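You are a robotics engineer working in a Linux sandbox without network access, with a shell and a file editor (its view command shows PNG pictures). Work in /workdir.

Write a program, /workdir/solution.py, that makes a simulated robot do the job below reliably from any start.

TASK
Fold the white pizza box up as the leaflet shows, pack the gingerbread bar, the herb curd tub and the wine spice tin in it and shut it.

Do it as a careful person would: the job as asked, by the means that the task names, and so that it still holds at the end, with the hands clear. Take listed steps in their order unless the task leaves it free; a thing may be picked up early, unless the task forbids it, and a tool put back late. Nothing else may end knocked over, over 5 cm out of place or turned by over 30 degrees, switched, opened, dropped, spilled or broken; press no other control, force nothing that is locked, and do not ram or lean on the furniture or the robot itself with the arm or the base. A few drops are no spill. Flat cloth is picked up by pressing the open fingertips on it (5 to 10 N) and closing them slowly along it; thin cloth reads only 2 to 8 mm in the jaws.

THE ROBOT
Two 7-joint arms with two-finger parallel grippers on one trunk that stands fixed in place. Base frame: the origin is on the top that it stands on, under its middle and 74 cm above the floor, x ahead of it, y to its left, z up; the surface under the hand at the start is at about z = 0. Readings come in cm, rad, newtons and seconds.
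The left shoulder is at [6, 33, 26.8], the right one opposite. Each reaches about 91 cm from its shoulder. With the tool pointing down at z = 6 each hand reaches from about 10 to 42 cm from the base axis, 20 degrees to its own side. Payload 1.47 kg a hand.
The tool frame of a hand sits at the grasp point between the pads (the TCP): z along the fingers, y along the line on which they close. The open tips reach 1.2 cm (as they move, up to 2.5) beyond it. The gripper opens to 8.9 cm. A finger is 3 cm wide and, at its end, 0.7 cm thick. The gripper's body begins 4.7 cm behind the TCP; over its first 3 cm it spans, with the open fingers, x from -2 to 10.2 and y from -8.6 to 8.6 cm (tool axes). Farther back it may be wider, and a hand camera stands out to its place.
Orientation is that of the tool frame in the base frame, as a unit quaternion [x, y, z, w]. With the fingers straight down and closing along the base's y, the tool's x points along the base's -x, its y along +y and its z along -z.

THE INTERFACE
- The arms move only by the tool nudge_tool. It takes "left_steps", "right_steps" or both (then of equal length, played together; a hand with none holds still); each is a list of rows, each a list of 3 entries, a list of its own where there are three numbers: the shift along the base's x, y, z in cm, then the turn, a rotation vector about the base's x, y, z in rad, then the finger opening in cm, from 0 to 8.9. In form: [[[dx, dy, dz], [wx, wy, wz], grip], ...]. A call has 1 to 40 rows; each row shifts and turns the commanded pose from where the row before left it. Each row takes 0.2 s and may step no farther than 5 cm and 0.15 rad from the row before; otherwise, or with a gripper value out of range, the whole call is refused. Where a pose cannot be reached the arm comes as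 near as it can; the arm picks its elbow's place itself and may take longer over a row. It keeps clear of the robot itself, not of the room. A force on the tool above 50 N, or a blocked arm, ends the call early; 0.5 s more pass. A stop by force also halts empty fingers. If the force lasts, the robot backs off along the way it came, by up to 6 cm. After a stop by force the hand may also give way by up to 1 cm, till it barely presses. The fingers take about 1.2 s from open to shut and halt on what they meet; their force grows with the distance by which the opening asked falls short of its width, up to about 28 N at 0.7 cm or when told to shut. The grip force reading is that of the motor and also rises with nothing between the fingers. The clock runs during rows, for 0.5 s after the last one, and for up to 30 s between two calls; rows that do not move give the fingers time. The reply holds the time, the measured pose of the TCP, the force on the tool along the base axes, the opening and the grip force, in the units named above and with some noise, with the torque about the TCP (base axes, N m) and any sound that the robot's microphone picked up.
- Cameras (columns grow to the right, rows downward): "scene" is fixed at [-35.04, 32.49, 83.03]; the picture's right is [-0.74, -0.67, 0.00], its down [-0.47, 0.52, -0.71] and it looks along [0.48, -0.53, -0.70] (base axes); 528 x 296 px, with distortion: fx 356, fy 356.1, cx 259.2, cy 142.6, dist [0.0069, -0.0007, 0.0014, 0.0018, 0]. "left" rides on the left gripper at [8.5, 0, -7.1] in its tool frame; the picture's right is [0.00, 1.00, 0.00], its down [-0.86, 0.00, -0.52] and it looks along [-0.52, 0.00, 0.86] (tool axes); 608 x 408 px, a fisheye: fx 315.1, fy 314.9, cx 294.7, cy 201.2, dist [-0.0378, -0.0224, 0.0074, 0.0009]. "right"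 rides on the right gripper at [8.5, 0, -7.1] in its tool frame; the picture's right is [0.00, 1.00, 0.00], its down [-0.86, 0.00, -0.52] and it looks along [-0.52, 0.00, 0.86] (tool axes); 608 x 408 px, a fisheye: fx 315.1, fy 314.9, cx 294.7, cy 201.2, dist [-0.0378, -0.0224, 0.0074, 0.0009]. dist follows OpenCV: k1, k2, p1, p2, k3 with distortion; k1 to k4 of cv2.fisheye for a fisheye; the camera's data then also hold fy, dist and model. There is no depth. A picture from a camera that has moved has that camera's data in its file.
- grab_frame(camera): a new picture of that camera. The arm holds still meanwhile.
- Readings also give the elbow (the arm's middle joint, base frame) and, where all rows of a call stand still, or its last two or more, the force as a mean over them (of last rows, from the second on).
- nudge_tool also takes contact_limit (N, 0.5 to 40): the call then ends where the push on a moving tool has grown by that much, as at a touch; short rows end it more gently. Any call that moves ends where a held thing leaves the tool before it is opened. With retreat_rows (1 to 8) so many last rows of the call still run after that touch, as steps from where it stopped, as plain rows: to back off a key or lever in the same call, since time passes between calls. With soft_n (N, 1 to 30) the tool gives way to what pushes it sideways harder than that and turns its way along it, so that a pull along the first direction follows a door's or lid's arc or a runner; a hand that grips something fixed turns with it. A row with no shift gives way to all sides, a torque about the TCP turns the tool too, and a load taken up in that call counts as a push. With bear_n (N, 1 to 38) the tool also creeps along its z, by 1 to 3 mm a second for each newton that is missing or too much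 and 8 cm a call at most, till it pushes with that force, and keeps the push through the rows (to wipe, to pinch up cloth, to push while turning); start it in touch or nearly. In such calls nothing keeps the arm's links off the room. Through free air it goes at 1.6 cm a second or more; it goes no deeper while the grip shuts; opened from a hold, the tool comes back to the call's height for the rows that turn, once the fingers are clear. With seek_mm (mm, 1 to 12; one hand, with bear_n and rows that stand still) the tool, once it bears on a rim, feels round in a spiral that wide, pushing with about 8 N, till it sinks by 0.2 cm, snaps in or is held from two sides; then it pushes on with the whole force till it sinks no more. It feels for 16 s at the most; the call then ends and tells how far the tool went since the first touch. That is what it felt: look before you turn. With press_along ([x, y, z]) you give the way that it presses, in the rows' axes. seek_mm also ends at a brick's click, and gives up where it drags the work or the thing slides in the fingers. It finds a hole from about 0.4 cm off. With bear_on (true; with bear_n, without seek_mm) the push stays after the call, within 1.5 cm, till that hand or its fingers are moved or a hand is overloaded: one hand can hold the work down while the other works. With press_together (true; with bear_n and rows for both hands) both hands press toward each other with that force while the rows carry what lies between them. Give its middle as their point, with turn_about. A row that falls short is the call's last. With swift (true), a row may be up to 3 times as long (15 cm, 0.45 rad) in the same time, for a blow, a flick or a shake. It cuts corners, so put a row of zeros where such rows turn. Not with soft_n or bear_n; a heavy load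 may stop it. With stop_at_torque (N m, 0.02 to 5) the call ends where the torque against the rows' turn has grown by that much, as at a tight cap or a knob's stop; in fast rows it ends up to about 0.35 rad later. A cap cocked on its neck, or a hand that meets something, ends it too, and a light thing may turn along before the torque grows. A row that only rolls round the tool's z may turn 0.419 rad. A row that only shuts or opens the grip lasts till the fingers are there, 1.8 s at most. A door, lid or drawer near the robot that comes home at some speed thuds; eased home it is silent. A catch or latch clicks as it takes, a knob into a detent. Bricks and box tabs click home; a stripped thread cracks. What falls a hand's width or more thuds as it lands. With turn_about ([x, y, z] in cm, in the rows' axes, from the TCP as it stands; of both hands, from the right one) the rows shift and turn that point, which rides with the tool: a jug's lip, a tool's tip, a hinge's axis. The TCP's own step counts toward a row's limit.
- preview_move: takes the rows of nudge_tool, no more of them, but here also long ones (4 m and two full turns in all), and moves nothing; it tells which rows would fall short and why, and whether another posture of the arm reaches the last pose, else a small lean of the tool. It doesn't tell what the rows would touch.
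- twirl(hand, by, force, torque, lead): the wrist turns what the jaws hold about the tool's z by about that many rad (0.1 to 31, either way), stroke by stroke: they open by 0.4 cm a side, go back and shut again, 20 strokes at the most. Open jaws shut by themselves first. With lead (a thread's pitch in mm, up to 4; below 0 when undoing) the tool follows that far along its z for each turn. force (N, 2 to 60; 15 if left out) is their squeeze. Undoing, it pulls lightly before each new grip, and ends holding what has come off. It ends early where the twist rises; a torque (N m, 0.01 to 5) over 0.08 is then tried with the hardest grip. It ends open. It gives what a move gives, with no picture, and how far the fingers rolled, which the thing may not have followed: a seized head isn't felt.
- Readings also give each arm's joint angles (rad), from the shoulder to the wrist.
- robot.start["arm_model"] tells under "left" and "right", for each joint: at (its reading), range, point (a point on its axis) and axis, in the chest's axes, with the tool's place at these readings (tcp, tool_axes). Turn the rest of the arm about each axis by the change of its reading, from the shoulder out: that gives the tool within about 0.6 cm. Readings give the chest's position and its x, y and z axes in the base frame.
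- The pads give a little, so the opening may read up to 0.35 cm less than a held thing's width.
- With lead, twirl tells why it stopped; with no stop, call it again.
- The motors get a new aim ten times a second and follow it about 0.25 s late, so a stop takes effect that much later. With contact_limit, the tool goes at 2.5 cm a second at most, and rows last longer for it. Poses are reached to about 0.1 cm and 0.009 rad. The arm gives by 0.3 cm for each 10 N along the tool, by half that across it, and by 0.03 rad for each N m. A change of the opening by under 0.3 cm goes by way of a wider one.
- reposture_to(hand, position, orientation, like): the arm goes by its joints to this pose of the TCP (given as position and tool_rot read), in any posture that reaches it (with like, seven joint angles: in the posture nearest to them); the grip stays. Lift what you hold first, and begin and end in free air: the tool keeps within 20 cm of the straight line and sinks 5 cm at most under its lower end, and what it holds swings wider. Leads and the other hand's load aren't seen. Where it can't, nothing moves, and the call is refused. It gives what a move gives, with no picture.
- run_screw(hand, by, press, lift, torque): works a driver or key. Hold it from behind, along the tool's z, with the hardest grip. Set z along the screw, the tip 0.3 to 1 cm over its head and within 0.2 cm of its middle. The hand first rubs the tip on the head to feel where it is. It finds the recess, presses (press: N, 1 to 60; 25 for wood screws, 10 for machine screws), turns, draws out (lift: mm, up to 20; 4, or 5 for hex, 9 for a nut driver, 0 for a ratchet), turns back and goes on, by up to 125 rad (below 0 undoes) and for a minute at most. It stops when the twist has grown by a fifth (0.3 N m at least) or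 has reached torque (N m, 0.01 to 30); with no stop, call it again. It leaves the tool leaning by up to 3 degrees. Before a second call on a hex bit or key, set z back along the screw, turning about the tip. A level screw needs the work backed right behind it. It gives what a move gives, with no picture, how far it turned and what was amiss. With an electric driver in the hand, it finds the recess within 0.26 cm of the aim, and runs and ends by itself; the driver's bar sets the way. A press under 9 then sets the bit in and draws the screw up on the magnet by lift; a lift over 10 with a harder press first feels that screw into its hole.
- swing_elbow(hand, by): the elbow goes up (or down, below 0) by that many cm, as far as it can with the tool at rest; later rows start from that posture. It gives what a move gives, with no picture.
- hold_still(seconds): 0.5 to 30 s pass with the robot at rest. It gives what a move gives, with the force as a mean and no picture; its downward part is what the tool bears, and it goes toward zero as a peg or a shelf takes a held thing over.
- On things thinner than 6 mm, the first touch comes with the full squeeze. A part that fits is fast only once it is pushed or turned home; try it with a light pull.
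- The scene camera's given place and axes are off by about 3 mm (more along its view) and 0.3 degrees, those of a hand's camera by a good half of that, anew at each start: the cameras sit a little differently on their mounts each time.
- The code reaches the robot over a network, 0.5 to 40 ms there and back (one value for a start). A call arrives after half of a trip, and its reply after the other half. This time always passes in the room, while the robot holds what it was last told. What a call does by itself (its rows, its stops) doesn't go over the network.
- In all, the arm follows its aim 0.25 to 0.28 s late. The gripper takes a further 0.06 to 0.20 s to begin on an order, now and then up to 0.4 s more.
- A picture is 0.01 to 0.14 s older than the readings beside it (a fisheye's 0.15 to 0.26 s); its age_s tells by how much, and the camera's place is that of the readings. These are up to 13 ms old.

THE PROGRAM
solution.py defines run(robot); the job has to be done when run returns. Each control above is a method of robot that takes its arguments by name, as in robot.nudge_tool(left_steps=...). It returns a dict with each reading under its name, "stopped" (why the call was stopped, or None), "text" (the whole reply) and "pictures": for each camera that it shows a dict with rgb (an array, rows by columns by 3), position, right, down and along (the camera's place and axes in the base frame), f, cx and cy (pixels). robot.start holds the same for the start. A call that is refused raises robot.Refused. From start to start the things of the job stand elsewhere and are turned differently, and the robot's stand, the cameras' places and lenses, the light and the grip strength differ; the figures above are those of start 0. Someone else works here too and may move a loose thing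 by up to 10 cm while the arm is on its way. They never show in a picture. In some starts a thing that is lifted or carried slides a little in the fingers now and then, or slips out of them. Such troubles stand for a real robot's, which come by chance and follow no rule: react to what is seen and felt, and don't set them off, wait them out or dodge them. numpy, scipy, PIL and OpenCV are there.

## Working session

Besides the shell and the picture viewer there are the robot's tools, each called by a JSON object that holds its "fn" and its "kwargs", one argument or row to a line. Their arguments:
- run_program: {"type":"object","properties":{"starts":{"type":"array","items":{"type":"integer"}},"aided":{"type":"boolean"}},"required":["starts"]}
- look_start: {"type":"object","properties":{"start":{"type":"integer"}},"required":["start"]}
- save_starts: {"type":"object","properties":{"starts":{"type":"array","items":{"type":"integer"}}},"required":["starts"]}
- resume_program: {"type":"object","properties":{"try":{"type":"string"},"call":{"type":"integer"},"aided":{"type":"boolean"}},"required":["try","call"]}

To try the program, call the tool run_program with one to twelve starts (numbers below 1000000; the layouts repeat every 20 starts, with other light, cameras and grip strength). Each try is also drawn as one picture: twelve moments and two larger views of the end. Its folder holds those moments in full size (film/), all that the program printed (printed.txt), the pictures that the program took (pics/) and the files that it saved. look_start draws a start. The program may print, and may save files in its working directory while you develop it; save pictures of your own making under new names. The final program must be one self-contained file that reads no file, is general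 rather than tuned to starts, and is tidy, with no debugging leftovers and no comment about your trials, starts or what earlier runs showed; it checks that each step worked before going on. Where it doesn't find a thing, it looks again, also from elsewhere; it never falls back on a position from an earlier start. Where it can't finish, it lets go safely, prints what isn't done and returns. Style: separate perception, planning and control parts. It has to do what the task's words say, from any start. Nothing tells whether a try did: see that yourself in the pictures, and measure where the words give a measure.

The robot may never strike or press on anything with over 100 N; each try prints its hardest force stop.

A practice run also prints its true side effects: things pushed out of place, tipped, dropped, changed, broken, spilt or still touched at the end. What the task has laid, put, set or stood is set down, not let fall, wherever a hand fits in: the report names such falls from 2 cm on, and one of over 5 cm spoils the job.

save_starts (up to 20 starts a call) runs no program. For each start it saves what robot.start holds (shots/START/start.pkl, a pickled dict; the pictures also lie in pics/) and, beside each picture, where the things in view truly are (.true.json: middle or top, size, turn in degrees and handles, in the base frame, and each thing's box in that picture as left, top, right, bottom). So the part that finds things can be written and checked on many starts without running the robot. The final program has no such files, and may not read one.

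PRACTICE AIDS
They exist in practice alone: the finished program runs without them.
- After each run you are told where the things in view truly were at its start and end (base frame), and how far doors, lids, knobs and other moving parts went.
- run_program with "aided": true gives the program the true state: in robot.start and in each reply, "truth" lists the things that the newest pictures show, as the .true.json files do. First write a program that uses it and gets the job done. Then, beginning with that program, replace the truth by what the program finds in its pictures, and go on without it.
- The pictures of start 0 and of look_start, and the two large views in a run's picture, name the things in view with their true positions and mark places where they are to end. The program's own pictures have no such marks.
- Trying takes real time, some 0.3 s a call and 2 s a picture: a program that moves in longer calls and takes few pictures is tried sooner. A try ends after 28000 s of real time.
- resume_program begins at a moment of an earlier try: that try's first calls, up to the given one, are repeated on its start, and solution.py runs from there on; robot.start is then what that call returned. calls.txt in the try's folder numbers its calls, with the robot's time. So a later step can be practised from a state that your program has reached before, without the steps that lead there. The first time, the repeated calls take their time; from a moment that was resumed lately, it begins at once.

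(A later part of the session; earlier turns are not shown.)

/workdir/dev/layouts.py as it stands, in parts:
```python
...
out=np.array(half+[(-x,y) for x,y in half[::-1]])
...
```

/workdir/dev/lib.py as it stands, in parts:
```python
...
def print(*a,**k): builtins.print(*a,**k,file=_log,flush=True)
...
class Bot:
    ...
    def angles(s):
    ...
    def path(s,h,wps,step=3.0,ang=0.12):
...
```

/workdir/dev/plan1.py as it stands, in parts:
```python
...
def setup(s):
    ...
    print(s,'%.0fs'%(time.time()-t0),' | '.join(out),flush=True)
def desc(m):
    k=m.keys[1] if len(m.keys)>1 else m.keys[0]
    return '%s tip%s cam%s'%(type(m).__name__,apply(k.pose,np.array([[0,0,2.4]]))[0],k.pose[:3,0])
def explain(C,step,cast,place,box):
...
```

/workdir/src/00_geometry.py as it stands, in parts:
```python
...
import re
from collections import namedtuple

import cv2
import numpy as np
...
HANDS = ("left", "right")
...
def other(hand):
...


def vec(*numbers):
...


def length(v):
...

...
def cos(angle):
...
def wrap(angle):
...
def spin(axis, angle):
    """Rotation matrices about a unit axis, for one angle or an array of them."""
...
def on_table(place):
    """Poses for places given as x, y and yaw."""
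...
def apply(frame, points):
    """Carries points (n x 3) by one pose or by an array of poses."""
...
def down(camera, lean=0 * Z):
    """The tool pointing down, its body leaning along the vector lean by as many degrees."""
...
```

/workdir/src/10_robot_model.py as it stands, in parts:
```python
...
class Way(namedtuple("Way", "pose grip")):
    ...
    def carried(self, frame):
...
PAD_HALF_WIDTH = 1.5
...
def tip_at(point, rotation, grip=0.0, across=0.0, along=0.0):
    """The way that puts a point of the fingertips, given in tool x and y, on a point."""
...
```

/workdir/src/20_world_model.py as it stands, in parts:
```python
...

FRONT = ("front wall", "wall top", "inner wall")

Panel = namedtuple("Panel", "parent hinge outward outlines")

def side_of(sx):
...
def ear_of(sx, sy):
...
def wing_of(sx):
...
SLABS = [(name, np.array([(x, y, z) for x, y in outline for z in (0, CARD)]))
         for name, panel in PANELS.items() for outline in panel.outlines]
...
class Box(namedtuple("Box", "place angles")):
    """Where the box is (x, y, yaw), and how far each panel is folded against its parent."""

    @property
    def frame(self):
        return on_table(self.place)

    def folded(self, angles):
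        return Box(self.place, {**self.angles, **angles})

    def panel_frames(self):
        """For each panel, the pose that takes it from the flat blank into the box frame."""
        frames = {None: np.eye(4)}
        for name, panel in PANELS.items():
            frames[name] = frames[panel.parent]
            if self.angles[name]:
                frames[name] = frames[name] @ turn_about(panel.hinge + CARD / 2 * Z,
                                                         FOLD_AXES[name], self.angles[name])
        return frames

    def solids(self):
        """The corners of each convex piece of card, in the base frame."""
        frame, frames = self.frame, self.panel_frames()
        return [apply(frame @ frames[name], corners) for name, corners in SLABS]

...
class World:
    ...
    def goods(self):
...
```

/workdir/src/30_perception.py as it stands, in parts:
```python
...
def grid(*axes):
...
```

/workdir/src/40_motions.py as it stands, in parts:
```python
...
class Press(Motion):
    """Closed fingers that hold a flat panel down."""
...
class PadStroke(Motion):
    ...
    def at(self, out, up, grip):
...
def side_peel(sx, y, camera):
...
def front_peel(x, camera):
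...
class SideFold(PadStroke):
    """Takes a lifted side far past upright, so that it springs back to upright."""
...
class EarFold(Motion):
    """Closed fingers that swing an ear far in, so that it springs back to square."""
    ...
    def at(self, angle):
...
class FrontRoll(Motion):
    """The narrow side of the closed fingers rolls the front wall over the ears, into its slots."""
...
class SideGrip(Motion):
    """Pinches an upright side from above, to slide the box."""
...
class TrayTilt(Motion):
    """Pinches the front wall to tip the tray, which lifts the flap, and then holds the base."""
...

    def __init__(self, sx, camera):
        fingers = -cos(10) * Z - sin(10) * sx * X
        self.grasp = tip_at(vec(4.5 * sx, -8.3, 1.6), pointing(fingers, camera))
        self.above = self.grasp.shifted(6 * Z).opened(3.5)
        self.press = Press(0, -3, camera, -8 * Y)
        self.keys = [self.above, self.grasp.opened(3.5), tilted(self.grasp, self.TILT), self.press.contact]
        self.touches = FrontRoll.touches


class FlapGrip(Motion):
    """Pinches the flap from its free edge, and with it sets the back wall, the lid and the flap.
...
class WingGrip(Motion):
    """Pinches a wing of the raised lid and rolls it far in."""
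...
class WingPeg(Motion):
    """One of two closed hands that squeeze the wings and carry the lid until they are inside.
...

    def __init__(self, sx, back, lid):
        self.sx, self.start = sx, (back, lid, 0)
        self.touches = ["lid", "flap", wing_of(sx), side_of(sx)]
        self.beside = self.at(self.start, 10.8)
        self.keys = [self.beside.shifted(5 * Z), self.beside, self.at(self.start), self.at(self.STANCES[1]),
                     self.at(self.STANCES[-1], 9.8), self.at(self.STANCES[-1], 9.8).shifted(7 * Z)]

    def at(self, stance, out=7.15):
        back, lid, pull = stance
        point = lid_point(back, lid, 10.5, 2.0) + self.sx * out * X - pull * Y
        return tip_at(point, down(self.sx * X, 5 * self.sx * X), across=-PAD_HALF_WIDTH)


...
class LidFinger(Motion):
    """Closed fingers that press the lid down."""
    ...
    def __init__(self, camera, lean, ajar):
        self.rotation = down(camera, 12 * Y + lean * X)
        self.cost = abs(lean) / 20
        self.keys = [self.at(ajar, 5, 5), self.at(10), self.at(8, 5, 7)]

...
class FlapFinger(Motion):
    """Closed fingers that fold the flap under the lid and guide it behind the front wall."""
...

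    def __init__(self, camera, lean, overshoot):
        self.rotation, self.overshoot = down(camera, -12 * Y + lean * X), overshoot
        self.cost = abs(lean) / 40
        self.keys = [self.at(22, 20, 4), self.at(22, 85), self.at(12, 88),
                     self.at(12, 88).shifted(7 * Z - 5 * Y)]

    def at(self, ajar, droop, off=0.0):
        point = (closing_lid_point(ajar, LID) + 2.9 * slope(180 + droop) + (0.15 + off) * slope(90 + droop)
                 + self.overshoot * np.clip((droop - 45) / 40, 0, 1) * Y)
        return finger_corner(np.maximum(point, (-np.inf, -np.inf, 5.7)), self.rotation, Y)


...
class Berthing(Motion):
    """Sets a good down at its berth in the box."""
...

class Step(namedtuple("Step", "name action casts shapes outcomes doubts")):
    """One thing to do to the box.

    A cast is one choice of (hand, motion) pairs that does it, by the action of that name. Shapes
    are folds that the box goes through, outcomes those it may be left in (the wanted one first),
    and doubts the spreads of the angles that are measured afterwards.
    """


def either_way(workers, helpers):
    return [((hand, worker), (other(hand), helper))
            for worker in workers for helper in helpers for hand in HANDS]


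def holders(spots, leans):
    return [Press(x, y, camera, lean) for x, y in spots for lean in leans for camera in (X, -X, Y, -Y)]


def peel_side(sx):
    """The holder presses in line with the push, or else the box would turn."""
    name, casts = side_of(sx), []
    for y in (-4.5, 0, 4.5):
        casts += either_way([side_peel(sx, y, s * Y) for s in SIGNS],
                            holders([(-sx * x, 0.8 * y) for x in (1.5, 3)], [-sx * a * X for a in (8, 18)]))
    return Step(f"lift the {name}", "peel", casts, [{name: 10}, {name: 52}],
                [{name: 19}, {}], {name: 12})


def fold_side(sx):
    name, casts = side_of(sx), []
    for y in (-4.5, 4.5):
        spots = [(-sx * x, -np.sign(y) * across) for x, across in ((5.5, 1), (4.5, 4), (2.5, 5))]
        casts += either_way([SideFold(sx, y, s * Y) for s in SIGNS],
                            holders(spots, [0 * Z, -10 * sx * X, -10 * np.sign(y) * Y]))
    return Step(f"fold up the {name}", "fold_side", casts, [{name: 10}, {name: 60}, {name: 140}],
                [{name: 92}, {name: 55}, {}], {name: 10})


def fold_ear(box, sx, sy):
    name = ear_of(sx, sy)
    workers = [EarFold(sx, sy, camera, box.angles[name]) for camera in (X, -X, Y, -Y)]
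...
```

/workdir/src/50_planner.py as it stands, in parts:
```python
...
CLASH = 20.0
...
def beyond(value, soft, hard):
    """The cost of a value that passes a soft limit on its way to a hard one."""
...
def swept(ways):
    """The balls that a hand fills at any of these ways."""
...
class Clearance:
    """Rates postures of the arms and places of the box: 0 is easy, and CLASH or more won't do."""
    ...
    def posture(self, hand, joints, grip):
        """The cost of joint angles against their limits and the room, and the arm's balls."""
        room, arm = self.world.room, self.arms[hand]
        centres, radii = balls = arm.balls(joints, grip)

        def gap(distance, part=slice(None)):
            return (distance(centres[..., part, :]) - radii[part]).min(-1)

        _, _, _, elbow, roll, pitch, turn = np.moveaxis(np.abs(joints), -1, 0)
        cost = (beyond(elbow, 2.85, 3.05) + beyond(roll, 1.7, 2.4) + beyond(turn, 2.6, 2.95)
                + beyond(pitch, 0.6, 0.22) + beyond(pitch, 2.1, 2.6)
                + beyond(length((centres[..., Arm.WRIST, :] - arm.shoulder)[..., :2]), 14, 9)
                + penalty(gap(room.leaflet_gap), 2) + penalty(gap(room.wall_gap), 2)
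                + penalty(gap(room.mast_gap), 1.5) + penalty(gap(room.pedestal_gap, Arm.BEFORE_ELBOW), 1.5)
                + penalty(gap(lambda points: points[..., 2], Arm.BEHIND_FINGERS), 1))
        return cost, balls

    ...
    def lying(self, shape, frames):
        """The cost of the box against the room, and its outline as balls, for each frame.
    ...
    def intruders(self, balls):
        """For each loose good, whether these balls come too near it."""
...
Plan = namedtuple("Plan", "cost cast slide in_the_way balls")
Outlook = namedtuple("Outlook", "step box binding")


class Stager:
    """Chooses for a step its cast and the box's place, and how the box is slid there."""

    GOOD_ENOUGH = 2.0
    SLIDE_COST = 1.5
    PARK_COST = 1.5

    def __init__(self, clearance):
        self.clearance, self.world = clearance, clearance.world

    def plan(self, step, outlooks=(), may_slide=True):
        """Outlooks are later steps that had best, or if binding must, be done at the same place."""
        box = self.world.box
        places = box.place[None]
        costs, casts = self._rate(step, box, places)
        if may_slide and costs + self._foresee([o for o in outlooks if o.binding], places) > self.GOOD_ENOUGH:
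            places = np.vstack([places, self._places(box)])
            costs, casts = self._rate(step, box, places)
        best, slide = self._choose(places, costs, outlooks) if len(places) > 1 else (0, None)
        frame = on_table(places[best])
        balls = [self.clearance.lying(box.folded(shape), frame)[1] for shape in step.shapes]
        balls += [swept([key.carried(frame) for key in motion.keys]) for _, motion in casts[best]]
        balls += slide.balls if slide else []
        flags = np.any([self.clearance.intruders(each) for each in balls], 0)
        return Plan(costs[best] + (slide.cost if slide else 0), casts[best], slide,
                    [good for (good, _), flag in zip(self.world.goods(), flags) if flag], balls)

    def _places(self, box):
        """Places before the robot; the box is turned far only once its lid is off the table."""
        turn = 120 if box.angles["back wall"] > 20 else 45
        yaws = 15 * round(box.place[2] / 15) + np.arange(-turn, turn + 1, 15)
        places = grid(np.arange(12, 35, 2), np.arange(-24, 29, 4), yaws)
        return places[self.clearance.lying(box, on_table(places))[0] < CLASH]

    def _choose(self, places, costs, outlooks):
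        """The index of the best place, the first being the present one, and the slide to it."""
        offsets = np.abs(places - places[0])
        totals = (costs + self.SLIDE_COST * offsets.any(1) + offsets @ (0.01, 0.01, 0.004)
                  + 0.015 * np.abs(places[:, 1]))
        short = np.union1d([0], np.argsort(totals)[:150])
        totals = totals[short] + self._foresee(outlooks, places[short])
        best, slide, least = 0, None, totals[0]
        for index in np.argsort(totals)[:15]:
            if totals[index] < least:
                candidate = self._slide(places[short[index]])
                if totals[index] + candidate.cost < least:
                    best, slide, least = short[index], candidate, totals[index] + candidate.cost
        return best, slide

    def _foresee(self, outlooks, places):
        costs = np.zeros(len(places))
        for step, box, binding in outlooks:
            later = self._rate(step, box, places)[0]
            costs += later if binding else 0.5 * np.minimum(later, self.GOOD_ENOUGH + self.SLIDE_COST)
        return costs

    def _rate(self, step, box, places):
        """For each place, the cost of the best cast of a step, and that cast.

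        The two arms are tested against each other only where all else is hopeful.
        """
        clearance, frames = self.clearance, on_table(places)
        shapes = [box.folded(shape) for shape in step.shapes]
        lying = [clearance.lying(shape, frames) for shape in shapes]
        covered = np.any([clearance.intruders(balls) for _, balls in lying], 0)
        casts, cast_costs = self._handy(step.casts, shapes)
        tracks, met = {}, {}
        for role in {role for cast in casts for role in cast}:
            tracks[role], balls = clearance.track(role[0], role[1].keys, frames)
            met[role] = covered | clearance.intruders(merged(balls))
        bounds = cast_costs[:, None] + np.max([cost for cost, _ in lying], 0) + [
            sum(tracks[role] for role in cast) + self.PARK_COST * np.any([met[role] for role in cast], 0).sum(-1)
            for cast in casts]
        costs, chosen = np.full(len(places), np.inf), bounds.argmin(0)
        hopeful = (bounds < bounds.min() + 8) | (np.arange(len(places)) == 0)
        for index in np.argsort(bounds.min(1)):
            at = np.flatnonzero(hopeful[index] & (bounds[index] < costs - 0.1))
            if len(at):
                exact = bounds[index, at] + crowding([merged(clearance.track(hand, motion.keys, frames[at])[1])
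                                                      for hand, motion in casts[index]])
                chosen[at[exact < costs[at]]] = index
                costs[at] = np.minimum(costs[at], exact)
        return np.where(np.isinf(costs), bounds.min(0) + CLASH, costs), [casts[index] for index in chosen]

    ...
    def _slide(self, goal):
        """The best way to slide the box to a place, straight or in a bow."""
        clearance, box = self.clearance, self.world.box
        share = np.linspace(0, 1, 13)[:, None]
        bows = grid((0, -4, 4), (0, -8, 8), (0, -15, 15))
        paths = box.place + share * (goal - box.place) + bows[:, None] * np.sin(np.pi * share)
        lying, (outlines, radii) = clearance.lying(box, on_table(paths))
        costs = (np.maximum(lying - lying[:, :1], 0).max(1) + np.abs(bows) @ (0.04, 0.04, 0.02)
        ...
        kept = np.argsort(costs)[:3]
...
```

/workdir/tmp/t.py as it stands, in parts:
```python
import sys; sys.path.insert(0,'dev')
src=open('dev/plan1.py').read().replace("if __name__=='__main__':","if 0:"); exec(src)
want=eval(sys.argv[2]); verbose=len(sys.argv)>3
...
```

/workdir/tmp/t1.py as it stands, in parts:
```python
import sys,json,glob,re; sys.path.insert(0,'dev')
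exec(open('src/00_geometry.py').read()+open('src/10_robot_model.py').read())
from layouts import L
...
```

```bash
cd /workdir; python3 - <<'E'
p='src/40_motions.py'; s=open(p).read()
def rep(a,b):
    global s
    assert s.count(a)==1,(s.count(a),a); s=s.replace(a,b)
rep('''    def __init__(self, sx, back, lid):
        self.sx, self.start = sx, (back, lid, 0)
''','''    def __init__(self, sx, back, lid, camera_out, lean):
        self.sx, self.start = sx, (back, lid, 0)
        self.sense, self.cost = (1, abs(lean) / 60) if camera_out else (-1, 0.5 + abs(lean) / 60)
        self.rotation = spin(X, -lean) @ down(self.sense * sx * X, (5 if camera_out else 10) * sx * X)
''')
rep('''tip_at(point, down(self.sx * X, 5 * self.sx * X), across=-PAD_HALF_WIDTH)''','''tip_at(point, self.rotation, across=-self.sense * PAD_HALF_WIDTH)''')
rep('''    def __init__(self, sx, camera):
        fingers = -cos(10)''','''    def __init__(self, sx, camera):
        fingers = -cos(10)''')
rep('self.press = Press(0, -3, camera, -8 * Y)','self.press = Press(0, 0, camera, 4 * Y)')
a=s.index('class Step('); 
s=s[:a]+'''class Step(namedtuple("Step", "name action casts shapes outcomes doubts")):
    """One thing to do to the box.

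    A cast is one choice of (hand, motion) pairs that does it, by the action of that name. Shapes
    are folds that the box goes through, outcomes those it may be left in (the wanted one first),
    and doubts the spreads of the angles that are measured afterwards.
    """


def either_way(workers, helpers):
    return [((hand, worker), (other(hand), helper))
            for worker in workers for helper in helpers for hand in HANDS]


def either_hand(motions):
    return [((hand, motion),) for motion in motions for hand in HANDS]


def holders(spots, leans=(0 * Z,)):
    return [Press(x, y, camera, lean) for x, y in spots for lean in leans for camera in (X, -X, Y, -Y)]


def side_step(sx, box):
    """A flat side is peeled off the table first, with the holder in line with the push."""
    name, casts = side_of(sx), []
    if box.angles[name] < 9:
        for y in (-4.5, 0, 4.5):
            helpers = holders([(-sx * x, 0.8 * y) for x in (1.5, 3)], [-sx * a * X for a in (8, 18)])
            casts += either_way([side_peel(sx, y, s * Y) for s in SIGNS], helpers)
        return Step(f"lift the {name}", "peel", casts, [{name: 10}, {name: 52}],
                    [{name: 19}, {}], {name: 12})
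    for y in (-4.5, 4.5):
        spots = [(-sx * x, -np.sign(y) * across) for x, across in ((5.5, 1), (4.5, 4), (2.5, 5))]
        helpers = holders(spots, [0 * Z, -10 * sx * X, -10 * np.sign(y) * Y])
        casts += either_way([SideFold(sx, y, s * Y) for s in SIGNS], helpers)
    return Step(f"fold up the {name}", "fold_side", casts, [{name: 10}, {name: 60}, {name: 140}],
                [{name: 92}, {name: 55}, {}], {name: 10})


def ear_step(sx, sy, box):
    name = ear_of(sx, sy)
    workers = [EarFold(sx, sy, camera, box.angles[name]) for camera in (X, -X, Y, -Y)]
    helpers = holders([(0, -6.5 * sy), (0, -11 * sy), (-4 * sx, -5 * sy)])
    return Step(f"fold in the {name}", "fold_ear", either_way(workers, helpers), [{}],
                [{name: 82}, {}], {name: 12, side_of(sx): 4})


def front_folds(*angles):
    return dict(zip(FRONT, angles))


def front_step(box):
    """The flat front wall is curled first, so that the fingers can get under it."""
    if box.height_of("inner wall") < 0.9:
        casts = [cast for sx in SIGNS for cast in either_way(
            [front_peel(4.4 * sx, s * X) for s in SIGNS], holders([(3.5 * sx, 0), (3.5 * sx, 5)]))]
        return Step("lift the front wall", "peel", casts, [front_folds(5, 40, 0)],
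                    [front_folds(2, 8, 8), {}], front_folds(3, 8, 8))
    casts = [cast for sx in SIGNS for cast in either_way(
        [FrontRoll(sx, tilt) for tilt in (-8, 0, 8)],
        holders([(0, 7.5), (-2 * sx, 7.5)], [0 * Z, 10 * Y, 15 * X, -15 * X]))]
    return Step("roll the front wall into its slots", "roll_front", casts,
                [front_folds(10, 0, 0), front_folds(50, 10, 10), front_folds(90, 20, 20)],
                [front_folds(90, 83, 96), front_folds(70, 45, 45), front_folds(30, 15, 15), {}],
                front_folds(8, 8, 8))


def lid_folds(*angles):
    return dict(zip(LID_CHAIN, angles))


def flap_grips(capture, stances, skews, tilt=0):
    return [FlapGrip(s * skew, camera, capture, stances, tilt)
            for skew in skews for s in SIGNS for camera in (X, -X)]


def lid_holders():
    return holders([(-3, -3), (3, -3)], [0 * Z, -10 * Y, 10 * X, -10 * X])


def lid_step(box):
    """While the lid lies flat, the tray is tipped so that the other hand can take the flap."""
    back, lid, flap = box.stance
    if box.height_of("flap") < 6:
        workers = flap_grips((back - 5, lid - 4, 34), [(25, 10, 15), (55, 16, 5), (28, 6, 0)],
                             (0, 10, 25), TrayTilt.TILT)
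        helpers = [TrayTilt(sx, s * X) for sx in SIGNS for s in SIGNS]
        return Step("lift the lid", "lift_lid", either_way(workers, helpers),
                    [lid_folds(6, 0), lid_folds(20, 0), lid_folds(55, 16)],
                    [lid_folds(22, 3, 0), {}], lid_folds(12, 6, 10))
    stances = [(55, 18, 0), (72, 22, -8), (88, 20, -15), (60, 16, -10), (40, 10, 0)]
    return Step("raise the back wall and the lid", "bend_lid",
                either_way(flap_grips(box.stance, stances, (10, 25, 40)), lid_holders()),
                [{}, lid_folds(55, 18), lid_folds(88, 20)], [lid_folds(39, 6, 0), {}], lid_folds(12, 8, 10))


def flap_step(box):
    stances = [(56, 48, -10), (38, 20, 30), (35, 14, 75), (34, 14, 115), (38, 19, 60)]
    return Step("crease the lid and fold in the flap", "bend_lid",
                either_way(flap_grips(box.stance, stances, (10, 25, 40)), lid_holders()),
                [{}, lid_folds(56, 48), lid_folds(34, 14)],
                [lid_folds(39, 15, 58), lid_folds(39, 15, 20), {}], lid_folds(8, 8, 15))


def wing_step(sx, box):
    name = wing_of(sx)
    workers = [WingGrip(sx, s, *box.stance[:2], box.angles[name]) for s in SIGNS]
    return Step(f"fold in the {name}", "fold_wing", either_way(workers, lid_holders()), [{}],
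                [{name: 64}, {name: 30}, {}], {name: 12, **lid_folds(5, 5)})


def berth_step(good, hand, pitches):
    casts = [((hand, Berthing(good, azimuth, pitch)),) for azimuth in (0, 180) for pitch in pitches]
    return Step(f"pack the {good.name}", None, casts, [{}], [{}], {})


HALF_SHUT = {**lid_folds(85, 66), wing_of(-1): 88, wing_of(1): 88}
SHUT = {**HALF_SHUT, **lid_folds(88, 92, 87)}


def closing_step(box):
    """The lid is lowered until its wings are inside, and then its flap is tucked in."""
    if box.ajar > 45:
        pegs = [[WingPeg(sx, *box.stance[:2], camera_out, lean) for camera_out in (True, False)
                 for lean in (-25, -12, 0, 12, 25)] for sx in SIGNS]
        return Step("lower the lid with its wings inside", "lower_lid", either_way(*pegs),
                    [{}, lid_folds(72, 42), HALF_SHUT], [HALF_SHUT, lid_folds(50, 35), {}], lid_folds(8, 12, 12))
    guides = [FlapFinger(s * X, lean) for s in SIGNS for lean in (-20, -10, 0, 10, 20)]
    pressers = [LidFinger(s * X, lean, box.ajar) for s in SIGNS for lean in (-12, 0, 12)]
    return Step("tuck in the flap", "tuck_flap", either_way(guides, pressers), [{}],
                [SHUT, {**HALF_SHUT, **lid_folds(87, 78, 65)}, {}, lid_folds(45, 30)], lid_folds(4, 8, 12))


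def sliding_casts(box):
    """The box is slid by a side that stands, or else by both hands that press on it."""
    standing = [sx for sx in SIGNS if abs(box.angles[side_of(sx)] - 90) < 15]
    if standing:
        return either_hand([SideGrip(sx, y, s * Y) for sx in standing for y in (0, -4, 4) for s in SIGNS])
    sides = [10.5 * sx for sx in SIGNS if box.angles[side_of(sx)] < 5]
    spots = [(x, y) for x in (-5, 5) for y in (-16, -11, -4, 4, 11, 20)] + [(x, y) for x in sides for y in (-11, 0, 6)]
    presses = {spot: holders([spot]) for spot in spots}
    return [cast for a, b in itertools.combinations(spots, 2) if 14 <= abs(a[1] - b[1]) <= 25
            for cast in either_way(presses[a], presses[b])]


class Task(namedtuple("Task", "name next_step done")):
    """A line of the leaflet: next_step(box) gives what is to do for it, until done(box)."""


def fold_task(name, next_step, least):
    return Task(f"folding the {name}", next_step, lambda box: box.angles[name] >= least)


FOLDING = [*(fold_task(side_of(sx), partial(side_step, sx), 84) for sx in SIGNS),
           *(fold_task(ear_of(sx, sy), partial(ear_step, sx, sy), 65) for sy in SIGNS for sx in SIGNS),
           Task("rolling the front wall", front_step, lambda box: sum(map(box.angles.get, FRONT)) > 245),
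           fold_task("back wall", lid_step, 32),
           fold_task("flap", flap_step, 42),
           *(fold_task(wing_of(sx), partial(wing_step, sx), 48) for sx in SIGNS)]
CLOSING = Task("shutting the lid", closing_step, lambda box: box.ajar < 5)


def foreseen(box, tasks):
    """The steps that these tasks will take if all goes well, each with the box as it finds it."""
    steps = []
    for task in tasks:
        while not task.done(box):
            steps.append((task.next_step(box), box))
            box = box.folded(steps[-1][0].outcomes[0])
    return steps
'''
rep('''    def __init__(self, camera, lean, overshoot):
        self.rotation, self.overshoot = down(camera, -12 * Y + lean * X), overshoot
''','''    def __init__(self, camera, lean):
        self.rotation = down(camera, -12 * Y + lean * X)
''')
rep('+ self.overshoot * np.clip','+ 1.1 * np.clip')
rep('''        self.keys = [self.at(ajar, 5, 5), self.at(10), self.at(8, 5, 7)]''','''        self.keys = [self.at(ajar, 5, 5), self.at(10), self.at(0, 13), self.at(0, 13, 7)]''')
open(p,'w').write(s)

p='src/00_geometry.py'; s=open(p).read()
rep('from collections import namedtuple\n','from collections import namedtuple\nfrom functools import partial\n')
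open(p,'w').write(s)

p='src/20_world_model.py'; s=open(p).read()
rep('''FRONT = ("front wall", "wall top", "inner wall")
''','''FRONT = ("front wall", "wall top", "inner wall")
LID_CHAIN = ("back wall", "lid", "flap")
''')
rep('''    def folded(self, angles):''','''    @property
    def stance(self):
        return tuple(self.angles[name] for name in LID_CHAIN)

    @property
    def ajar(self):
        return 180 - sum(self.stance[:2])

    def height_of(self, name):
        """How high the underside of a panel reaches."""
        corners = np.concatenate([corners[::2] for each, corners in SLABS if each == name])
        return apply(self.panel_frames()[name], corners)[:, 2].max()

    def folded(self, angles):''')
open(p,'w').write(s)

p='src/50_planner.py'; s=open(p).read()
a=s.index('Outlook = namedtuple'); b=s.index('    def _rate(')
s=s[:a]+'''

class Stager:
    """Chooses for a step its cast and the box's place, and how the box is slid there.

    Places are chosen from a grid before the robot, with an eye to the steps that are to follow.
    """

    GOOD_ENOUGH = 1.5
    SLIDE_COST = 1.5
    PARK_COST = 1.0
    GRID = grid(np.arange(12, 35, 2), np.arange(-24, 29, 4), np.arange(0, 360, 15))

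    def __init__(self, clearance):
        self.clearance, self.world = clearance, clearance.world
        self.ratings = {}

    def plan(self, step, later, may_slide):
        """Later is a list of the steps to come, each with the box as it will find it."""
        box = self.world.box
        places = box.place[None]
        costs, casts = self._rate(step, box, places)
        best, slide = 0, None
        if may_slide and box.ajar > 45:
            ahead = self._ahead(later)
            totals = self._rating(step, box) + ahead + self._effort(places, self.GRID)[0]
            nearest = self._effort(places, self.GRID)[0].argmin()
            if costs[0] + ahead[nearest] > totals.min():
                short = np.argsort(totals)[:40]
                places = np.vstack([places, self.GRID[short]])
                costs, casts = self._rate(step, box, places)
                best, slide = self._choose(places, costs + ahead[np.r_[nearest, short]])
        frame = on_table(places[best])
        balls = [self.clearance.lying(box.folded(shape), frame)[1] for shape in step.shapes]
        balls += [swept([key.carried(frame) for key in motion.keys]) for _, motion in casts[best]]
        balls += slide.balls if slide else []
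        flags = np.any([self.clearance.intruders(each) for each in balls], 0)
        return Plan(costs[best] + (slide.cost if slide else 0), casts[best], slide,
                    [good for (good, _), flag in zip(self.world.goods(), flags) if flag], balls)

    def _effort(self, starts, goals):
        """What it costs at least to slide the box from each start to each goal."""
        offsets = goals - starts[:, None]
        return self.SLIDE_COST + 0.025 * length(offsets[..., :2]) + 0.012 * np.abs(wrap(offsets[..., 2]))

    def _rating(self, step, box):
        """The cost of a step at each place of the grid; the box turns far only with its lid up."""
        if step.name not in self.ratings:
            near = np.abs(wrap(self.GRID[:, 2] - box.place[2])) <= (135 if box.height_of("flap") > 6 else 50)
            near[near] = self.clearance.lying(box, on_table(self.GRID[near]))[0] < CLASH
            self.ratings[step.name] = np.full(len(self.GRID), 10 * CLASH)
            self.ratings[step.name][near] = self._rate(step, box, self.GRID[near])[0]
        return self.ratings[step.name]

    def _ahead(self, later):
        """For each place of the grid, the least cost of all later steps from there."""
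        ahead = np.zeros(len(self.GRID))
        for step, box in reversed(later):
            ahead = ahead + self._rating(step, box)
            if box.ajar > 45:
                goals = np.argsort(ahead)[:100]
                ahead = np.minimum(ahead, (self._effort(self.GRID, self.GRID[goals]) + ahead[goals]).min(1))
        return ahead

    def _choose(self, places, costs):
        """The index of the best place, the first being the present one, and the slide to it."""
        totals = costs + self._effort(places[:1], places)[0]
        best, slide, least = 0, None, costs[0]
        for index in np.argsort(totals)[:20]:
            if totals[index] < least:
                candidate = self._slide(places[index])
                if totals[index] + candidate.cost < least:
                    best, slide, least = index, candidate, totals[index] + candidate.cost
        return best, slide

'''+s[b:]
rep('''        paths = box.place + share * (goal - box.place) + bows''','''        offset = np.r_[goal[:2] - box.place[:2], wrap(goal[2] - box.place[2])]
        paths = box.place + share * offset + bows''')
rep('    GOOD_ENOUGH = 1.5\n','')
open(p,'w').write(s)

p='dev/plan1.py'; s=open(p).read()
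a=s.index('SEQ='); b=s.index('def desc')
s=s[:a]+s[b:]+'''
def explain_slide(C,sl,box):
    print('  slide %.1f'%sl.cost,sl.places[[0,6,12]],'lying',C.lying(box,on_table(sl.places))[0])
    for k in (0,6,12): explain(C,Step('slide',0,0,[{}],0,0),sl.cast,sl.places[k],box)
def main(starts,thr=99):
  for s in starts:
    w,arms,d=setup(s); C=Clearance(w,arms); S=Stager(C); out=[]; t0=time.time()
    tasks=FOLDING+[CLOSING]
    while True:
        seq=foreseen(w.box,tasks)
        if not seq: break
        st=seq[0][0]
        if st.action=='lower_lid': w.loose={}
        p=S.plan(st,seq[1:],True)
        for g in p.in_the_way: del w.loose[g.name]
        if p.slide:
            if p.slide.cost>thr: explain_slide(C,p.slide,w.box)
            w.box=Box(p.slide.places[-1],w.box.angles)
        c=p.cost-(p.slide.cost if p.slide else 0)
        if c>thr: explain(C,st,p.cast,w.box.place,w.box)
        out.append('%s%s%s %.1f%s'%(('>%d,%d,%d(%.1f) '%(*w.box.place,p.slide.cost) if p.slide else ''),st.action[:1]+st.action[-4:],p.cast[0][0][0].upper(),c,''.join(' !'+g.name[:3] for g in p.in_the_way)))
        w.box=w.box.folded(st.outcomes[0])
    print(s,'%.0fs'%(time.time()-t0),'|'.join(out),flush=True)
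if __name__=='__main__': main(eval(sys.argv[1]),*map(float,sys.argv[2:]))
'''
open(p,'w').write(s)
E
export OMP_NUM_THREADS=1 OPENBLAS_NUM_THREADS=1; (timeout 560 python3 dev/plan1.py "(1,4,8,15,2)" & timeout 560 python3 dev/plan1.py "(9,16,18,14,13)"; wait)
```

```text
9 34s ppeelR 4.6|>14,-8,180(4.5) fsideL 4.4|>24,11,165(1.9) ppeelR 2.4 !win|fsideR 0.3|f_earL 1.3|>20,-8,165(1.5) f_earL 4.9|>26,15,150(0.9) f_earR 2.6|f_earR 2.5|ppeelL 0.6|rrontL 3.3|>20,4,180(3.9) l_lidR 2.9|b_lidR 4.4|b_lidR 1.4|>18,12,255(0.5) fwingL 0.2|fwingR 2.1|>32,28,210(0.5) l_lidL 1.4|tflapL 71.2
  tuck in the flap [ 24.  16. 240.] lying [0.0]
    right FlapFinger tip[-0.  -6.2  8.1] cam[ 0.9  0.  -0.3] own 0.5 box 1.8(k2 b3) c [ 8.3  0.1  0.2 35.6] leaf 24.4 mast -0.3 ped 2.4 tab 8.5 j5 [-0.5 -0.7 -0.7 -0.6] j6 [0.7 0.5 0.5 0.7] j7 [-2.3 -2.2 -2.2 -2.2] 
    left LidFinger tip[0.  4.6 6. ] cam[1.  0.  0.2] own 0.6 box -1.3(k2 b9) c [0.  0.  0.6 0. ] leaf 11.2 mast 15.2 ped 5.8 tab 8.2 j5 [0.2 0.3 0.3 0.2] j6 [1.1 0.9 0.9 1.2] j7 [-1.7 -1.7 -1.7 -1.7] 
    hands -0.4 arms -0.6 (np.int64(3), np.int64(13)) (np.int64(0), np.int64(30))
1 47s ppeelR 1.2|fsideR 2.0|>24,-12,180(0.0) ppeelL 0.6|fsideL 0.6|>26,-8,180(0.0) f_earL 2.2|f_earL 1.7|>28,-4,165(0.0) f_earR 1.3|>32,16,165(2.5) f_earR 1.2 !her !win|ppeelL 0.5|rrontL 2.1|l_lidR 0.7|b_lidR 1.6|b_lidR 1.6|>22,4,255(0.4) fwingL 0.6|fwingR 0.3|>24,16,240(0.0) l_lidL 1.2|tflapR 116.6
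16 33s >16,16,180(2.4) ppeelL 1.3|>18,16,150(4.9) fsideL 3.7|>24,16,165(1.0) ppeelR 1.7 !her|fsideR 4.1|>24,20,165(0.0) f_earL 2.3|>32,28,120(3.6) f_earL 3.2 !win|f_earR 2.8|>24,16,165(0.5) f_earR 2.4|ppeelL 1.3|>30,28,135(0.5) rrontL 1.9|>28,28,165(3.6) l_lidR 46.6|>24,16,165(0.0) b_lidR 9.7|>16,4,180(0.1) b_lidR 1.2|>18,16,255(0.3) fwingL 0.2|>16,16,270(0.0) fwingL 2.5|>22,12,180(0.1) l_lidR 8.3|tflapL 73.3
  tuck in the flap [ 20.  16. 195.] lying [0.0]
    left FlapFinger tip[ 0.  -6.2  8.1] cam[-0.9  0.  -0.3] own 0.5 box 1.8(k2 b2) c [ 2.4 24.7 28.2  3.2] leaf 12.2 mast 18.1 ped 0.9 tab 8.5 j5 [0.3 0.4 0.4 0.3] j6 [1.5 1.2 1.1 1.5] j7 [0.1 0.3 0.2 0.1] 
    right LidFinger tip[-0.   4.6  6. ] cam[ 1.  -0.  -0.2] own 0.6 box -1.3(k2 b9) c [0.6 2.6 1.7 0.2] leaf 13.0 mast 5.3 ped 8.1 tab 8.2 j5 [-0.1 -0.2 -0.3 -0.2] j6 [0.4 0.2 0.3 0.5] j7 [-2.1 -2.  -1.8 -1.9] 
    hands -0.1 arms -0.2 (np.int64(2), np.int64(9)) (np.int64(3), np.int64(1))
18 35s >16,4,180(2.2) ppeelL 1.4|fsideL 1.4|>22,-8,180(0.5) ppeelL 1.8|>24,-12,180(1.0) fsideL 4.6 !gin|>20,0,180(0.4) f_earL 2.0|>24,-8,180(0.4) f_earL 1.9|>22,4,180(0.4) f_earR 2.4|f_earR 3.0|>24,-4,180(0.4) ppeelL 3.4|rrontL 3.6|>22,12,180(0.4) l_lidR 1.1|>20,0,195(0.4) b_lidR 1.8|b_lidR 0.8|>16,-4,270(0.3) fwingL 0.4|fwingR 0.4|>20,16,195(0.5) l_lidL 3.0|tflapL 101.9
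  tuck in the flap [ 28.  24. 255.] lying [0.0]
    right FlapFinger tip[-0.  -6.2  8.1] cam[ 0.9  0.  -0.3] own 0.5 box 1.8(k2 b3) c [1.4 0.6 0.8 6.9] leaf 32.9 mast 2.8 ped 0.3 tab 8.5 j5 [-0.5 -0.5 -0.6 -0.5] j6 [0.6 0.4 0.4 0.6] j7 [-2.7 -2.7 -2.6 -2.6] 
    left LidFinger tip[0.  4.6 5.7] cam[-1.  0.  0.] own 0.0 box -1.3(k2 b8) c [0.  0.  0.8 0. ] leaf 28.5 mast 18.5 ped 7.0 tab 8.0 j5 [0. 0. 0. 0.] j6 [1.1 0.9 0.9 1.2] j7 [1.6 1.6 1.7 1.7] 
    hands -1.6 arms -1.9 (np.int64(3), np.int64(13)) (np.int64(1), np.int64(30))
4 64s ppeelL 3.2|>34,8,150(30.0) fsideL 0.3|ppeelR 0.5|fsideR 0.3|f_earL 0.4|>34,8,135(0.0) f_earL 0.9|f_earR 0.8|f_earR 0.7|ppeelL 0.0|rrontL 1.9|>28,8,165(0.0) l_lidR 1.1|b_lidR 2.2|b_lidR 0.8|>26,20,270(0.0) fwingL 0.0|fwingL 0.3|>28,24,255(0.0) l_lidL 0.8|tflapR 122.2
  tuck in the flap [ 20.  16. 195.] lying [0.0]
    left FlapFinger tip[ 0.  -6.2  8.1] cam[-0.9  0.  -0.3] own 0.5 box 1.8(k2 b2) c [ 2.4 24.7 28.2  3.2] leaf 16.4 mast 18.1 ped 0.9 tab 8.5 j5 [0.3 0.4 0.4 0.3] j6 [1.5 1.2 1.1 1.5] j7 [0.1 0.3 0.2 0.1] 
    right LidFinger tip[-0.   4.6  6. ] cam[ 1.  -0.  -0.2] own 0.6 box -1.3(k2 b9) c [0.6 2.6 1.7 0.2] leaf 12.6 mast 5.3 ped 8.1 tab 8.2 j5 [-0.1 -0.2 -0.3 -0.2] j6 [0.4 0.2 0.3 0.5] j7 [-2.1 -2.  -1.8 -1.9] 
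    hands -0.1 arms -0.2 (np.int64(2), np.int64(9)) (np.int64(3), np.int64(1))
14 38s ppeelR 1.4|fsideR 6.9|>24,-16,180(0.1) ppeelL 0.8|fsideL 0.7|>20,-8,195(0.0) f_earL 4.4|>24,-8,180(0.0) f_earL 1.9|f_earR 2.1|>22,4,180(1.3) f_earR 4.0 !her|>26,-20,180(0.3) ppeelL 3.3|rrontL 2.7|l_lidR 2.4|b_lidR 1.4|b_lidR 0.3|>16,0,270(0.2) fwingL 0.4|fwingR 0.4|>20,16,195(0.4) l_lidL 3.0|tflapL 101.9
  tuck in the flap [ 28.  20. 240.] lying [0.0]
    right FlapFinger tip[-0.  -6.2  8.1] cam[ 0.9  0.  -0.3] own 0.5 box 1.8(k2 b3) c [0.8 0.  0.1 6.1] leaf 25.1 mast 2.4 ped 0.4 tab 8.5 j5 [-0.5 -0.6 -0.7 -0.5] j6 [0.7 0.6 0.5 0.7] j7 [-2.4 -2.3 -2.3 -2.3] 
    left LidFinger tip[0.  4.6 5.7] cam[-1.  0.  0.] own 0.0 box -1.3(k2 b8) c [0.  0.  0.2 0. ] leaf 15.0 mast 18.9 ped 8.6 tab 8.0 j5 [0. 0. 0. 0.] j6 [1.1 0.9 0.8 1.1] j7 [1.6 1.6 1.6 1.6] 
    hands -1.6 arms -1.6 (np.int64(1), np.int64(8)) (np.int64(2), np.int64(10))
8 46s >12,-8,165(5.0) ppeelL 2.6|fsideL 6.8|>24,16,165(2.6) ppeelR 1.5 !her !win|fsideR 1.2|f_earL 1.8|>34,12,135(0.0) f_earL 1.0|>30,16,135(0.1) f_earR 1.3|f_earR 1.1|ppeelL 0.2|rrontL 2.5|>24,4,165(1.6) l_lidR 6.9|b_lidR 2.9|b_lidR 2.3|>28,20,285(0.8) fwingL 0.1|fwingL 0.7|>28,20,240(0.0) l_lidL 0.9|tflapR 110.4
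  tuck in the flap [ 20.  16. 195.] lying [0.0]
    left FlapFinger tip[ 0.  -6.2  8.1] cam[-0.9  0.  -0.3] own 0.5 box 1.8(k2 b2) c [ 2.4 24.7 28.2  3.2] leaf 14.6 mast 18.1 ped 0.9 tab 8.5 j5 [0.3 0.4 0.4 0.3] j6 [1.5 1.2 1.1 1.5] j7 [0.1 0.3 0.2 0.1] 
    right LidFinger tip[-0.   4.6  6. ] cam[ 1.  -0.  -0.2] own 0.6 box -1.3(k2 b9) c [0.6 2.6 1.7 0.2] leaf 14.1 mast 5.3 ped 8.1 tab 8.2 j5 [-0.1 -0.2 -0.3 -0.2] j6 [0.4 0.2 0.3 0.5] j7 [-2.1 -2.  -1.8 -1.9] 
    hands -0.1 arms -0.2 (np.int64(2), np.int64(9)) (np.int64(3), np.int64(1))
13 31s ppeelL 0.9|fsideL 2.9|>24,12,165(0.2) ppeelR 0.6|fsideR 2.9|f_earL 2.3|>32,28,135(1.3) f_earL 3.1 !win|f_earR 0.8|>26,16,165(0.3) f_earR 1.6|ppeelL 0.8|rrontL 3.9|>20,4,180(0.5) l_lidR 0.8|b_lidR 2.4|b_lidR 0.9|fwingR 0.7|>18,4,270(0.1) fwingR 0.4|>20,16,195(0.0) l_lidL 3.0|tflapL 101.9
  tuck in the flap [ 28.  20. 240.] lying [0.0]
    right FlapFinger tip[-0.  -6.2  8.1] cam[ 0.9  0.  -0.3] own 0.5 box 1.8(k2 b3) c [0.8 0.  0.1 6.1] leaf 25.0 mast 2.4 ped 0.4 tab 8.5 j5 [-0.5 -0.6 -0.7 -0.5] j6 [0.7 0.6 0.5 0.7] j7 [-2.4 -2.3 -2.3 -2.3] 
    left LidFinger tip[0.  4.6 5.7] cam[-1.  0.  0.] own 0.0 box -1.3(k2 b8) c [0.  0.  0.2 0. ] leaf 14.1 mast 18.9 ped 8.6 tab 8.0 j5 [0. 0. 0. 0.] j6 [1.1 0.9 0.8 1.1] j7 [1.6 1.6 1.6 1.6] 
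    hands -1.6 arms -1.6 (np.int64(1), np.int64(8)) (np.int64(2), np.int64(10))
15 45s >12,-12,165(4.8) ppeelL 2.8|fsideL 24.7|>24,8,165(2.5) ppeelR 1.5 !her !win|fsideR 0.5|f_earL 1.2|>34,20,135(0.0) f_earL 1.1|f_earR 0.7|f_earR 0.7|ppeelL 0.0|rrontL 2.1|>20,4,180(4.2) l_lidR 1.8|b_lidR 4.4|b_lidR 1.4|>18,8,255(0.3) fwingL 0.5|fwingR 1.2|>28,20,240(0.2) l_lidL 0.9|tflapR 110.4
  tuck in the flap [ 20.   4. 255.] lying [0.0]
    left FlapFinger tip[ 0.  -6.2  8.1] cam[-1.   0.  -0.2] own 0.2 box 1.9(k2 b2) c [26.2 25.6 28.6 48.1] leaf 23.3 mast 3.5 ped 2.8 tab 8.8 j5 [-0.2 -0.2 -0.3 -0.2] j6 [0.9 0.5 0.3 0.8] j7 [3.  2.8 2.9 3. ] 
    right LidFinger tip[-0.   4.6  6. ] cam[ 1.  -0.  -0.2] own 0.6 box -1.3(k2 b9) c [0.  0.2 0.9 0.4] leaf 11.2 mast 7.1 ped 11.3 tab 8.2 j5 [0.4 0.6 0.6 0.4] j6 [0.7 0.5 0.4 0.6] j7 [2.4 2.4 2.5 2.7] 
    hands -1.2 arms -1.3 (np.int64(2), np.int64(9)) (np.int64(3), np.int64(1))
2 49s >18,-12,150(1.0) ppeelR 3.5|fsideR 2.0|>26,16,165(1.9) ppeelR 1.5 !win|fsideR 0.3|f_earL 1.0|>34,20,135(0.0) f_earL 1.1|f_earR 0.7|f_earR 0.7|ppeelL 0.0|rrontL 2.1|>20,4,180(0.6) l_lidR 0.8|b_lidR 2.4|b_lidR 0.9|>16,-3,270(0.5) fwingL 0.4|fwingR 0.4|>20,4,255(0.2) l_lidL 2.0|tflapL 145.7
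```

```bash
cd /workdir; python3 - <<'E'
p='src/40_motions.py'; s=open(p).read()
def rep(a,b):
    global s
    assert s.count(a)==1,(s.count(a),a); s=s.replace(a,b)
rep('''self.at(10), self.at(0, 13), self.at(0, 13, 7)]''','''self.at(10), self.at(8, 5, 7)]''')
open(p,'w').write(s)
p='src/50_planner.py'; s=open(p).read()
rep('beyond(pitch, 0.6, 0.22)','beyond(pitch, 0.5, 0.2)')
rep('SLIDE_COST = 1.5','SLIDE_COST = 2.5')
open(p,'w').write(s)
E
cat > tmp/t.py <<'E'
import sys; sys.path.insert(0,'dev')
src=open('dev/plan1.py').read().replace("if __name__=='__main__':","if 0:"); exec(src)
for s,g in ((15,(22,12,170)),(4,(26,8,165)),(8,(22,12,170))):
  w,arms,d=setup(s); C=Clearance(w,arms); S=Stager(C); w.loose={}; t0=time.time()
  sl=S._slide(vec(*g)); print(time.time()-t0); explain_slide(C,sl,w.box)
E
export OMP_NUM_THREADS=1 OPENBLAS_NUM_THREADS=1; python3 tmp/t.py | sed 's/np.int64//g'
```

```text
0.40007734298706055
  slide 13.4 [[ 12.1 -15.9 183. ]
 [ 17.1  -2.  161.5]
 [ 22.   12.  170. ]] lying [0.6 0.5 0.4 0.3 0.4 0.5 0.7 0.5 0.4 1.5 3.9 5.7 6.9]
  slide [ 12.1 -15.9 183. ] lying [0.6]
    left Press tip[ -5.  -16.    0.3] cam[-1.  0.  0.] own 0.0 box 94.6(k0 b15) c [0.  0.3] leaf 9.1 mast 4.3 ped 12.0 tab 4.0 j5 [-0. -0.] j6 [0.7 0.4] j7 [1.3 1.3] 
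    right Press tip[-10.5   0.    0.3] cam[1. 0. 0.] own 0.0 box 94.6(k0 b15) c [1.3 3.5] leaf 7.6 mast 13.4 ped 5.0 tab 4.0 j5 [0. 0.] j6 [0.8 0.4] j7 [-2.4 -2.4] 
    hands 5.8 arms 5.8 ((1), (13)) ((1), (13))
  slide [ 17.1  -2.  161.5] lying [0.7]
    left Press tip[ -5.  -16.    0.3] cam[-1.  0.  0.] own 0.0 box 94.6(k0 b15) c [0.  0.5] leaf 10.1 mast 18.1 ped 8.7 tab 4.0 j5 [-0. -0.] j6 [0.7 0.4] j7 [0.5 0.5] 
    right Press tip[-10.5   0.    0.3] cam[1. 0. 0.] own 0.0 box 94.6(k0 b15) c [0.  0.3] leaf 2.9 mast 10.6 ped 12.4 tab 4.0 j5 [0. 0.] j6 [0.7 0.4] j7 [-1.9 -1.9] 
    hands 5.8 arms 5.8 ((1), (13)) ((1), (13))
  slide [ 22.  12. 170.] lying [6.9]
    left Press tip[ -5.  -16.    0.3] cam[-1.  0.  0.] own 0.0 box 94.6(k0 b15) c [1.1 3.2] leaf 25.8 mast 18.4 ped 5.1 tab 4.0 j5 [-0. -0.] j6 [0.8 0.4] j7 [0.1 0.1] 
    right Press tip[-10.5   0.    0.3] cam[1. 0. 0.] own 0.0 box 94.6(k0 b15) c [0. 0.] leaf 7.1 mast 14.6 ped 18.7 tab 4.0 j5 [0. 0.] j6 [0.8 0.6] j7 [-1.9 -1.9] 
    hands 5.8 arms 5.8 ((0), (13)) ((0), (13))
0.40104055404663086
  slide 2.5 [[ 13.2 -13.2 178. ]
 [ 19.6  -2.6 171.5]
 [ 26.    8.  165. ]] lying [0.5 0.6 0.6 0.6 0.5 0.6 0.4 0.3 0.2 0.1 0.  0.  0. ]
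  slide [ 13.2 -13.2 178. ] lying [0.5]
    left Press tip[ -5.  -16.    0.3] cam[-1.  0.  0.] own 0.0 box 94.6(k0 b15) c [0.  0.4] leaf 17.4 mast 6.8 ped 11.0 tab 4.0 j5 [-0. -0.] j6 [0.7 0.4] j7 [1.1 1.1] 
    right Press tip[-10.5   0.    0.3] cam[1. 0. 0.] own 0.0 box 94.6(k0 b15) c [0.3 1.8] leaf 11.9 mast 11.9 ped 6.2 tab 4.0 j5 [0. 0.] j6 [0.8 0.4] j7 [-2.3 -2.3] 
    hands 5.8 arms 5.8 ((0), (13)) ((0), (13))
  slide [ 19.6  -2.6 171.5] lying [0.4]
    left Press tip[ -5.  -16.    0.3] cam[-1.  0.  0.] own 0.0 box 94.6(k0 b15) c [0.  0.6] leaf 19.6 mast 18.0 ped 8.3 tab 4.0 j5 [-0. -0.] j6 [0.7 0.4] j7 [0.6 0.6] 
    right Press tip[-10.5   0.    0.3] cam[1. 0. 0.] own 0.0 box 94.6(k0 b15) c [0.  0.2] leaf 9.2 mast 13.2 ped 14.4 tab 4.0 j5 [0. 0.] j6 [0.7 0.4] j7 [-2.1 -2.1] 
    hands 5.8 arms 5.8 ((0), (13)) ((0), (13))
  slide [ 26.   8. 165.] lying [0.0]
    left Press tip[ -5.  -16.    0.3] cam[-1.  0.  0.] own 0.0 box 94.6(k0 b15) c [0.  0.5] leaf 26.5 mast 18.5 ped 9.5 tab 4.0 j5 [-0. -0.] j6 [0.7 0.4] j7 [0.1 0.1] 
    right Press tip[-10.5   0.    0.3] cam[1. 0. 0.] own 0.0 box 94.6(k0 b15) c [0. 0.] leaf 11.3 mast 17.2 ped 21.2 tab 4.0 j5 [0. 0.] j6 [0.8 0.6] j7 [-2. -2.] 
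    hands 5.8 arms 5.8 ((1), (13)) ((1), (13))
0.39871859550476074
  slide 8.7 [[ 10.6 -14.9 185. ]
 [ 16.3  -1.5 162.5]
 [ 22.   12.  170. ]] lying [0.5 0.4 0.4 0.3 0.4 0.5 0.6 0.5 0.2 0.  0.  0.9 2.2]
  slide [ 10.6 -14.9 185. ] lying [0.5]
    left Press tip[ -5.  -16.    0.3] cam[-1.  0.  0.] own 0.0 box 94.6(k0 b15) c [0.  0.4] leaf 11.9 mast 2.3 ped 10.7 tab 4.0 j5 [-0. -0.] j6 [0.7 0.4] j7 [1.4 1.4] 
    right Press tip[-10.5   0.    0.3] cam[1. 0. 0.] own 0.0 box 94.6(k0 b15) c [1.2 3.4] leaf 8.3 mast 11.7 ped 5.0 tab 4.0 j5 [0. 0.] j6 [0.8 0.4] j7 [-2.3 -2.3] 
    hands 5.8 arms 5.8 ((1), (13)) ((1), (13))
  slide [ 16.3  -1.5 162.5] lying [0.6]
    left Press tip[ -5.  -16.    0.3] cam[-1.  0.  0.] own 0.0 box 94.6(k0 b15) c [0.  0.7] leaf 11.1 mast 17.5 ped 7.9 tab 4.0 j5 [-0. -0.] j6 [0.7 0.4] j7 [0.5 0.5] 
    right Press tip[-10.5   0.    0.3] cam[1. 0. 0.] own 0.0 box 94.6(k0 b15) c [0.  0.3] leaf 4.1 mast 9.8 ped 12.5 tab 4.0 j5 [0. 0.] j6 [0.7 0.4] j7 [-1.9 -1.9] 
    hands 5.8 arms 5.8 ((1), (13)) ((1), (13))
  slide [ 22.  12. 170.] lying [2.2]
    left Press tip[ -5.  -16.    0.3] cam[-1.  0.  0.] own 0.0 box 94.6(k0 b15) c [1.1 3.2] leaf 25.6 mast 18.4 ped 5.1 tab 4.0 j5 [-0. -0.] j6 [0.8 0.4] j7 [0.1 0.1] 
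    right Press tip[-10.5   0.    0.3] cam[1. 0. 0.] own 0.0 box 94.6(k0 b15) c [0. 0.] leaf 8.1 mast 14.6 ped 18.7 tab 4.0 j5 [0. 0.] j6 [0.8 0.6] j7 [-1.9 -1.9] 
    hands 5.8 arms 5.8 ((0), (13)) ((0), (13))
```

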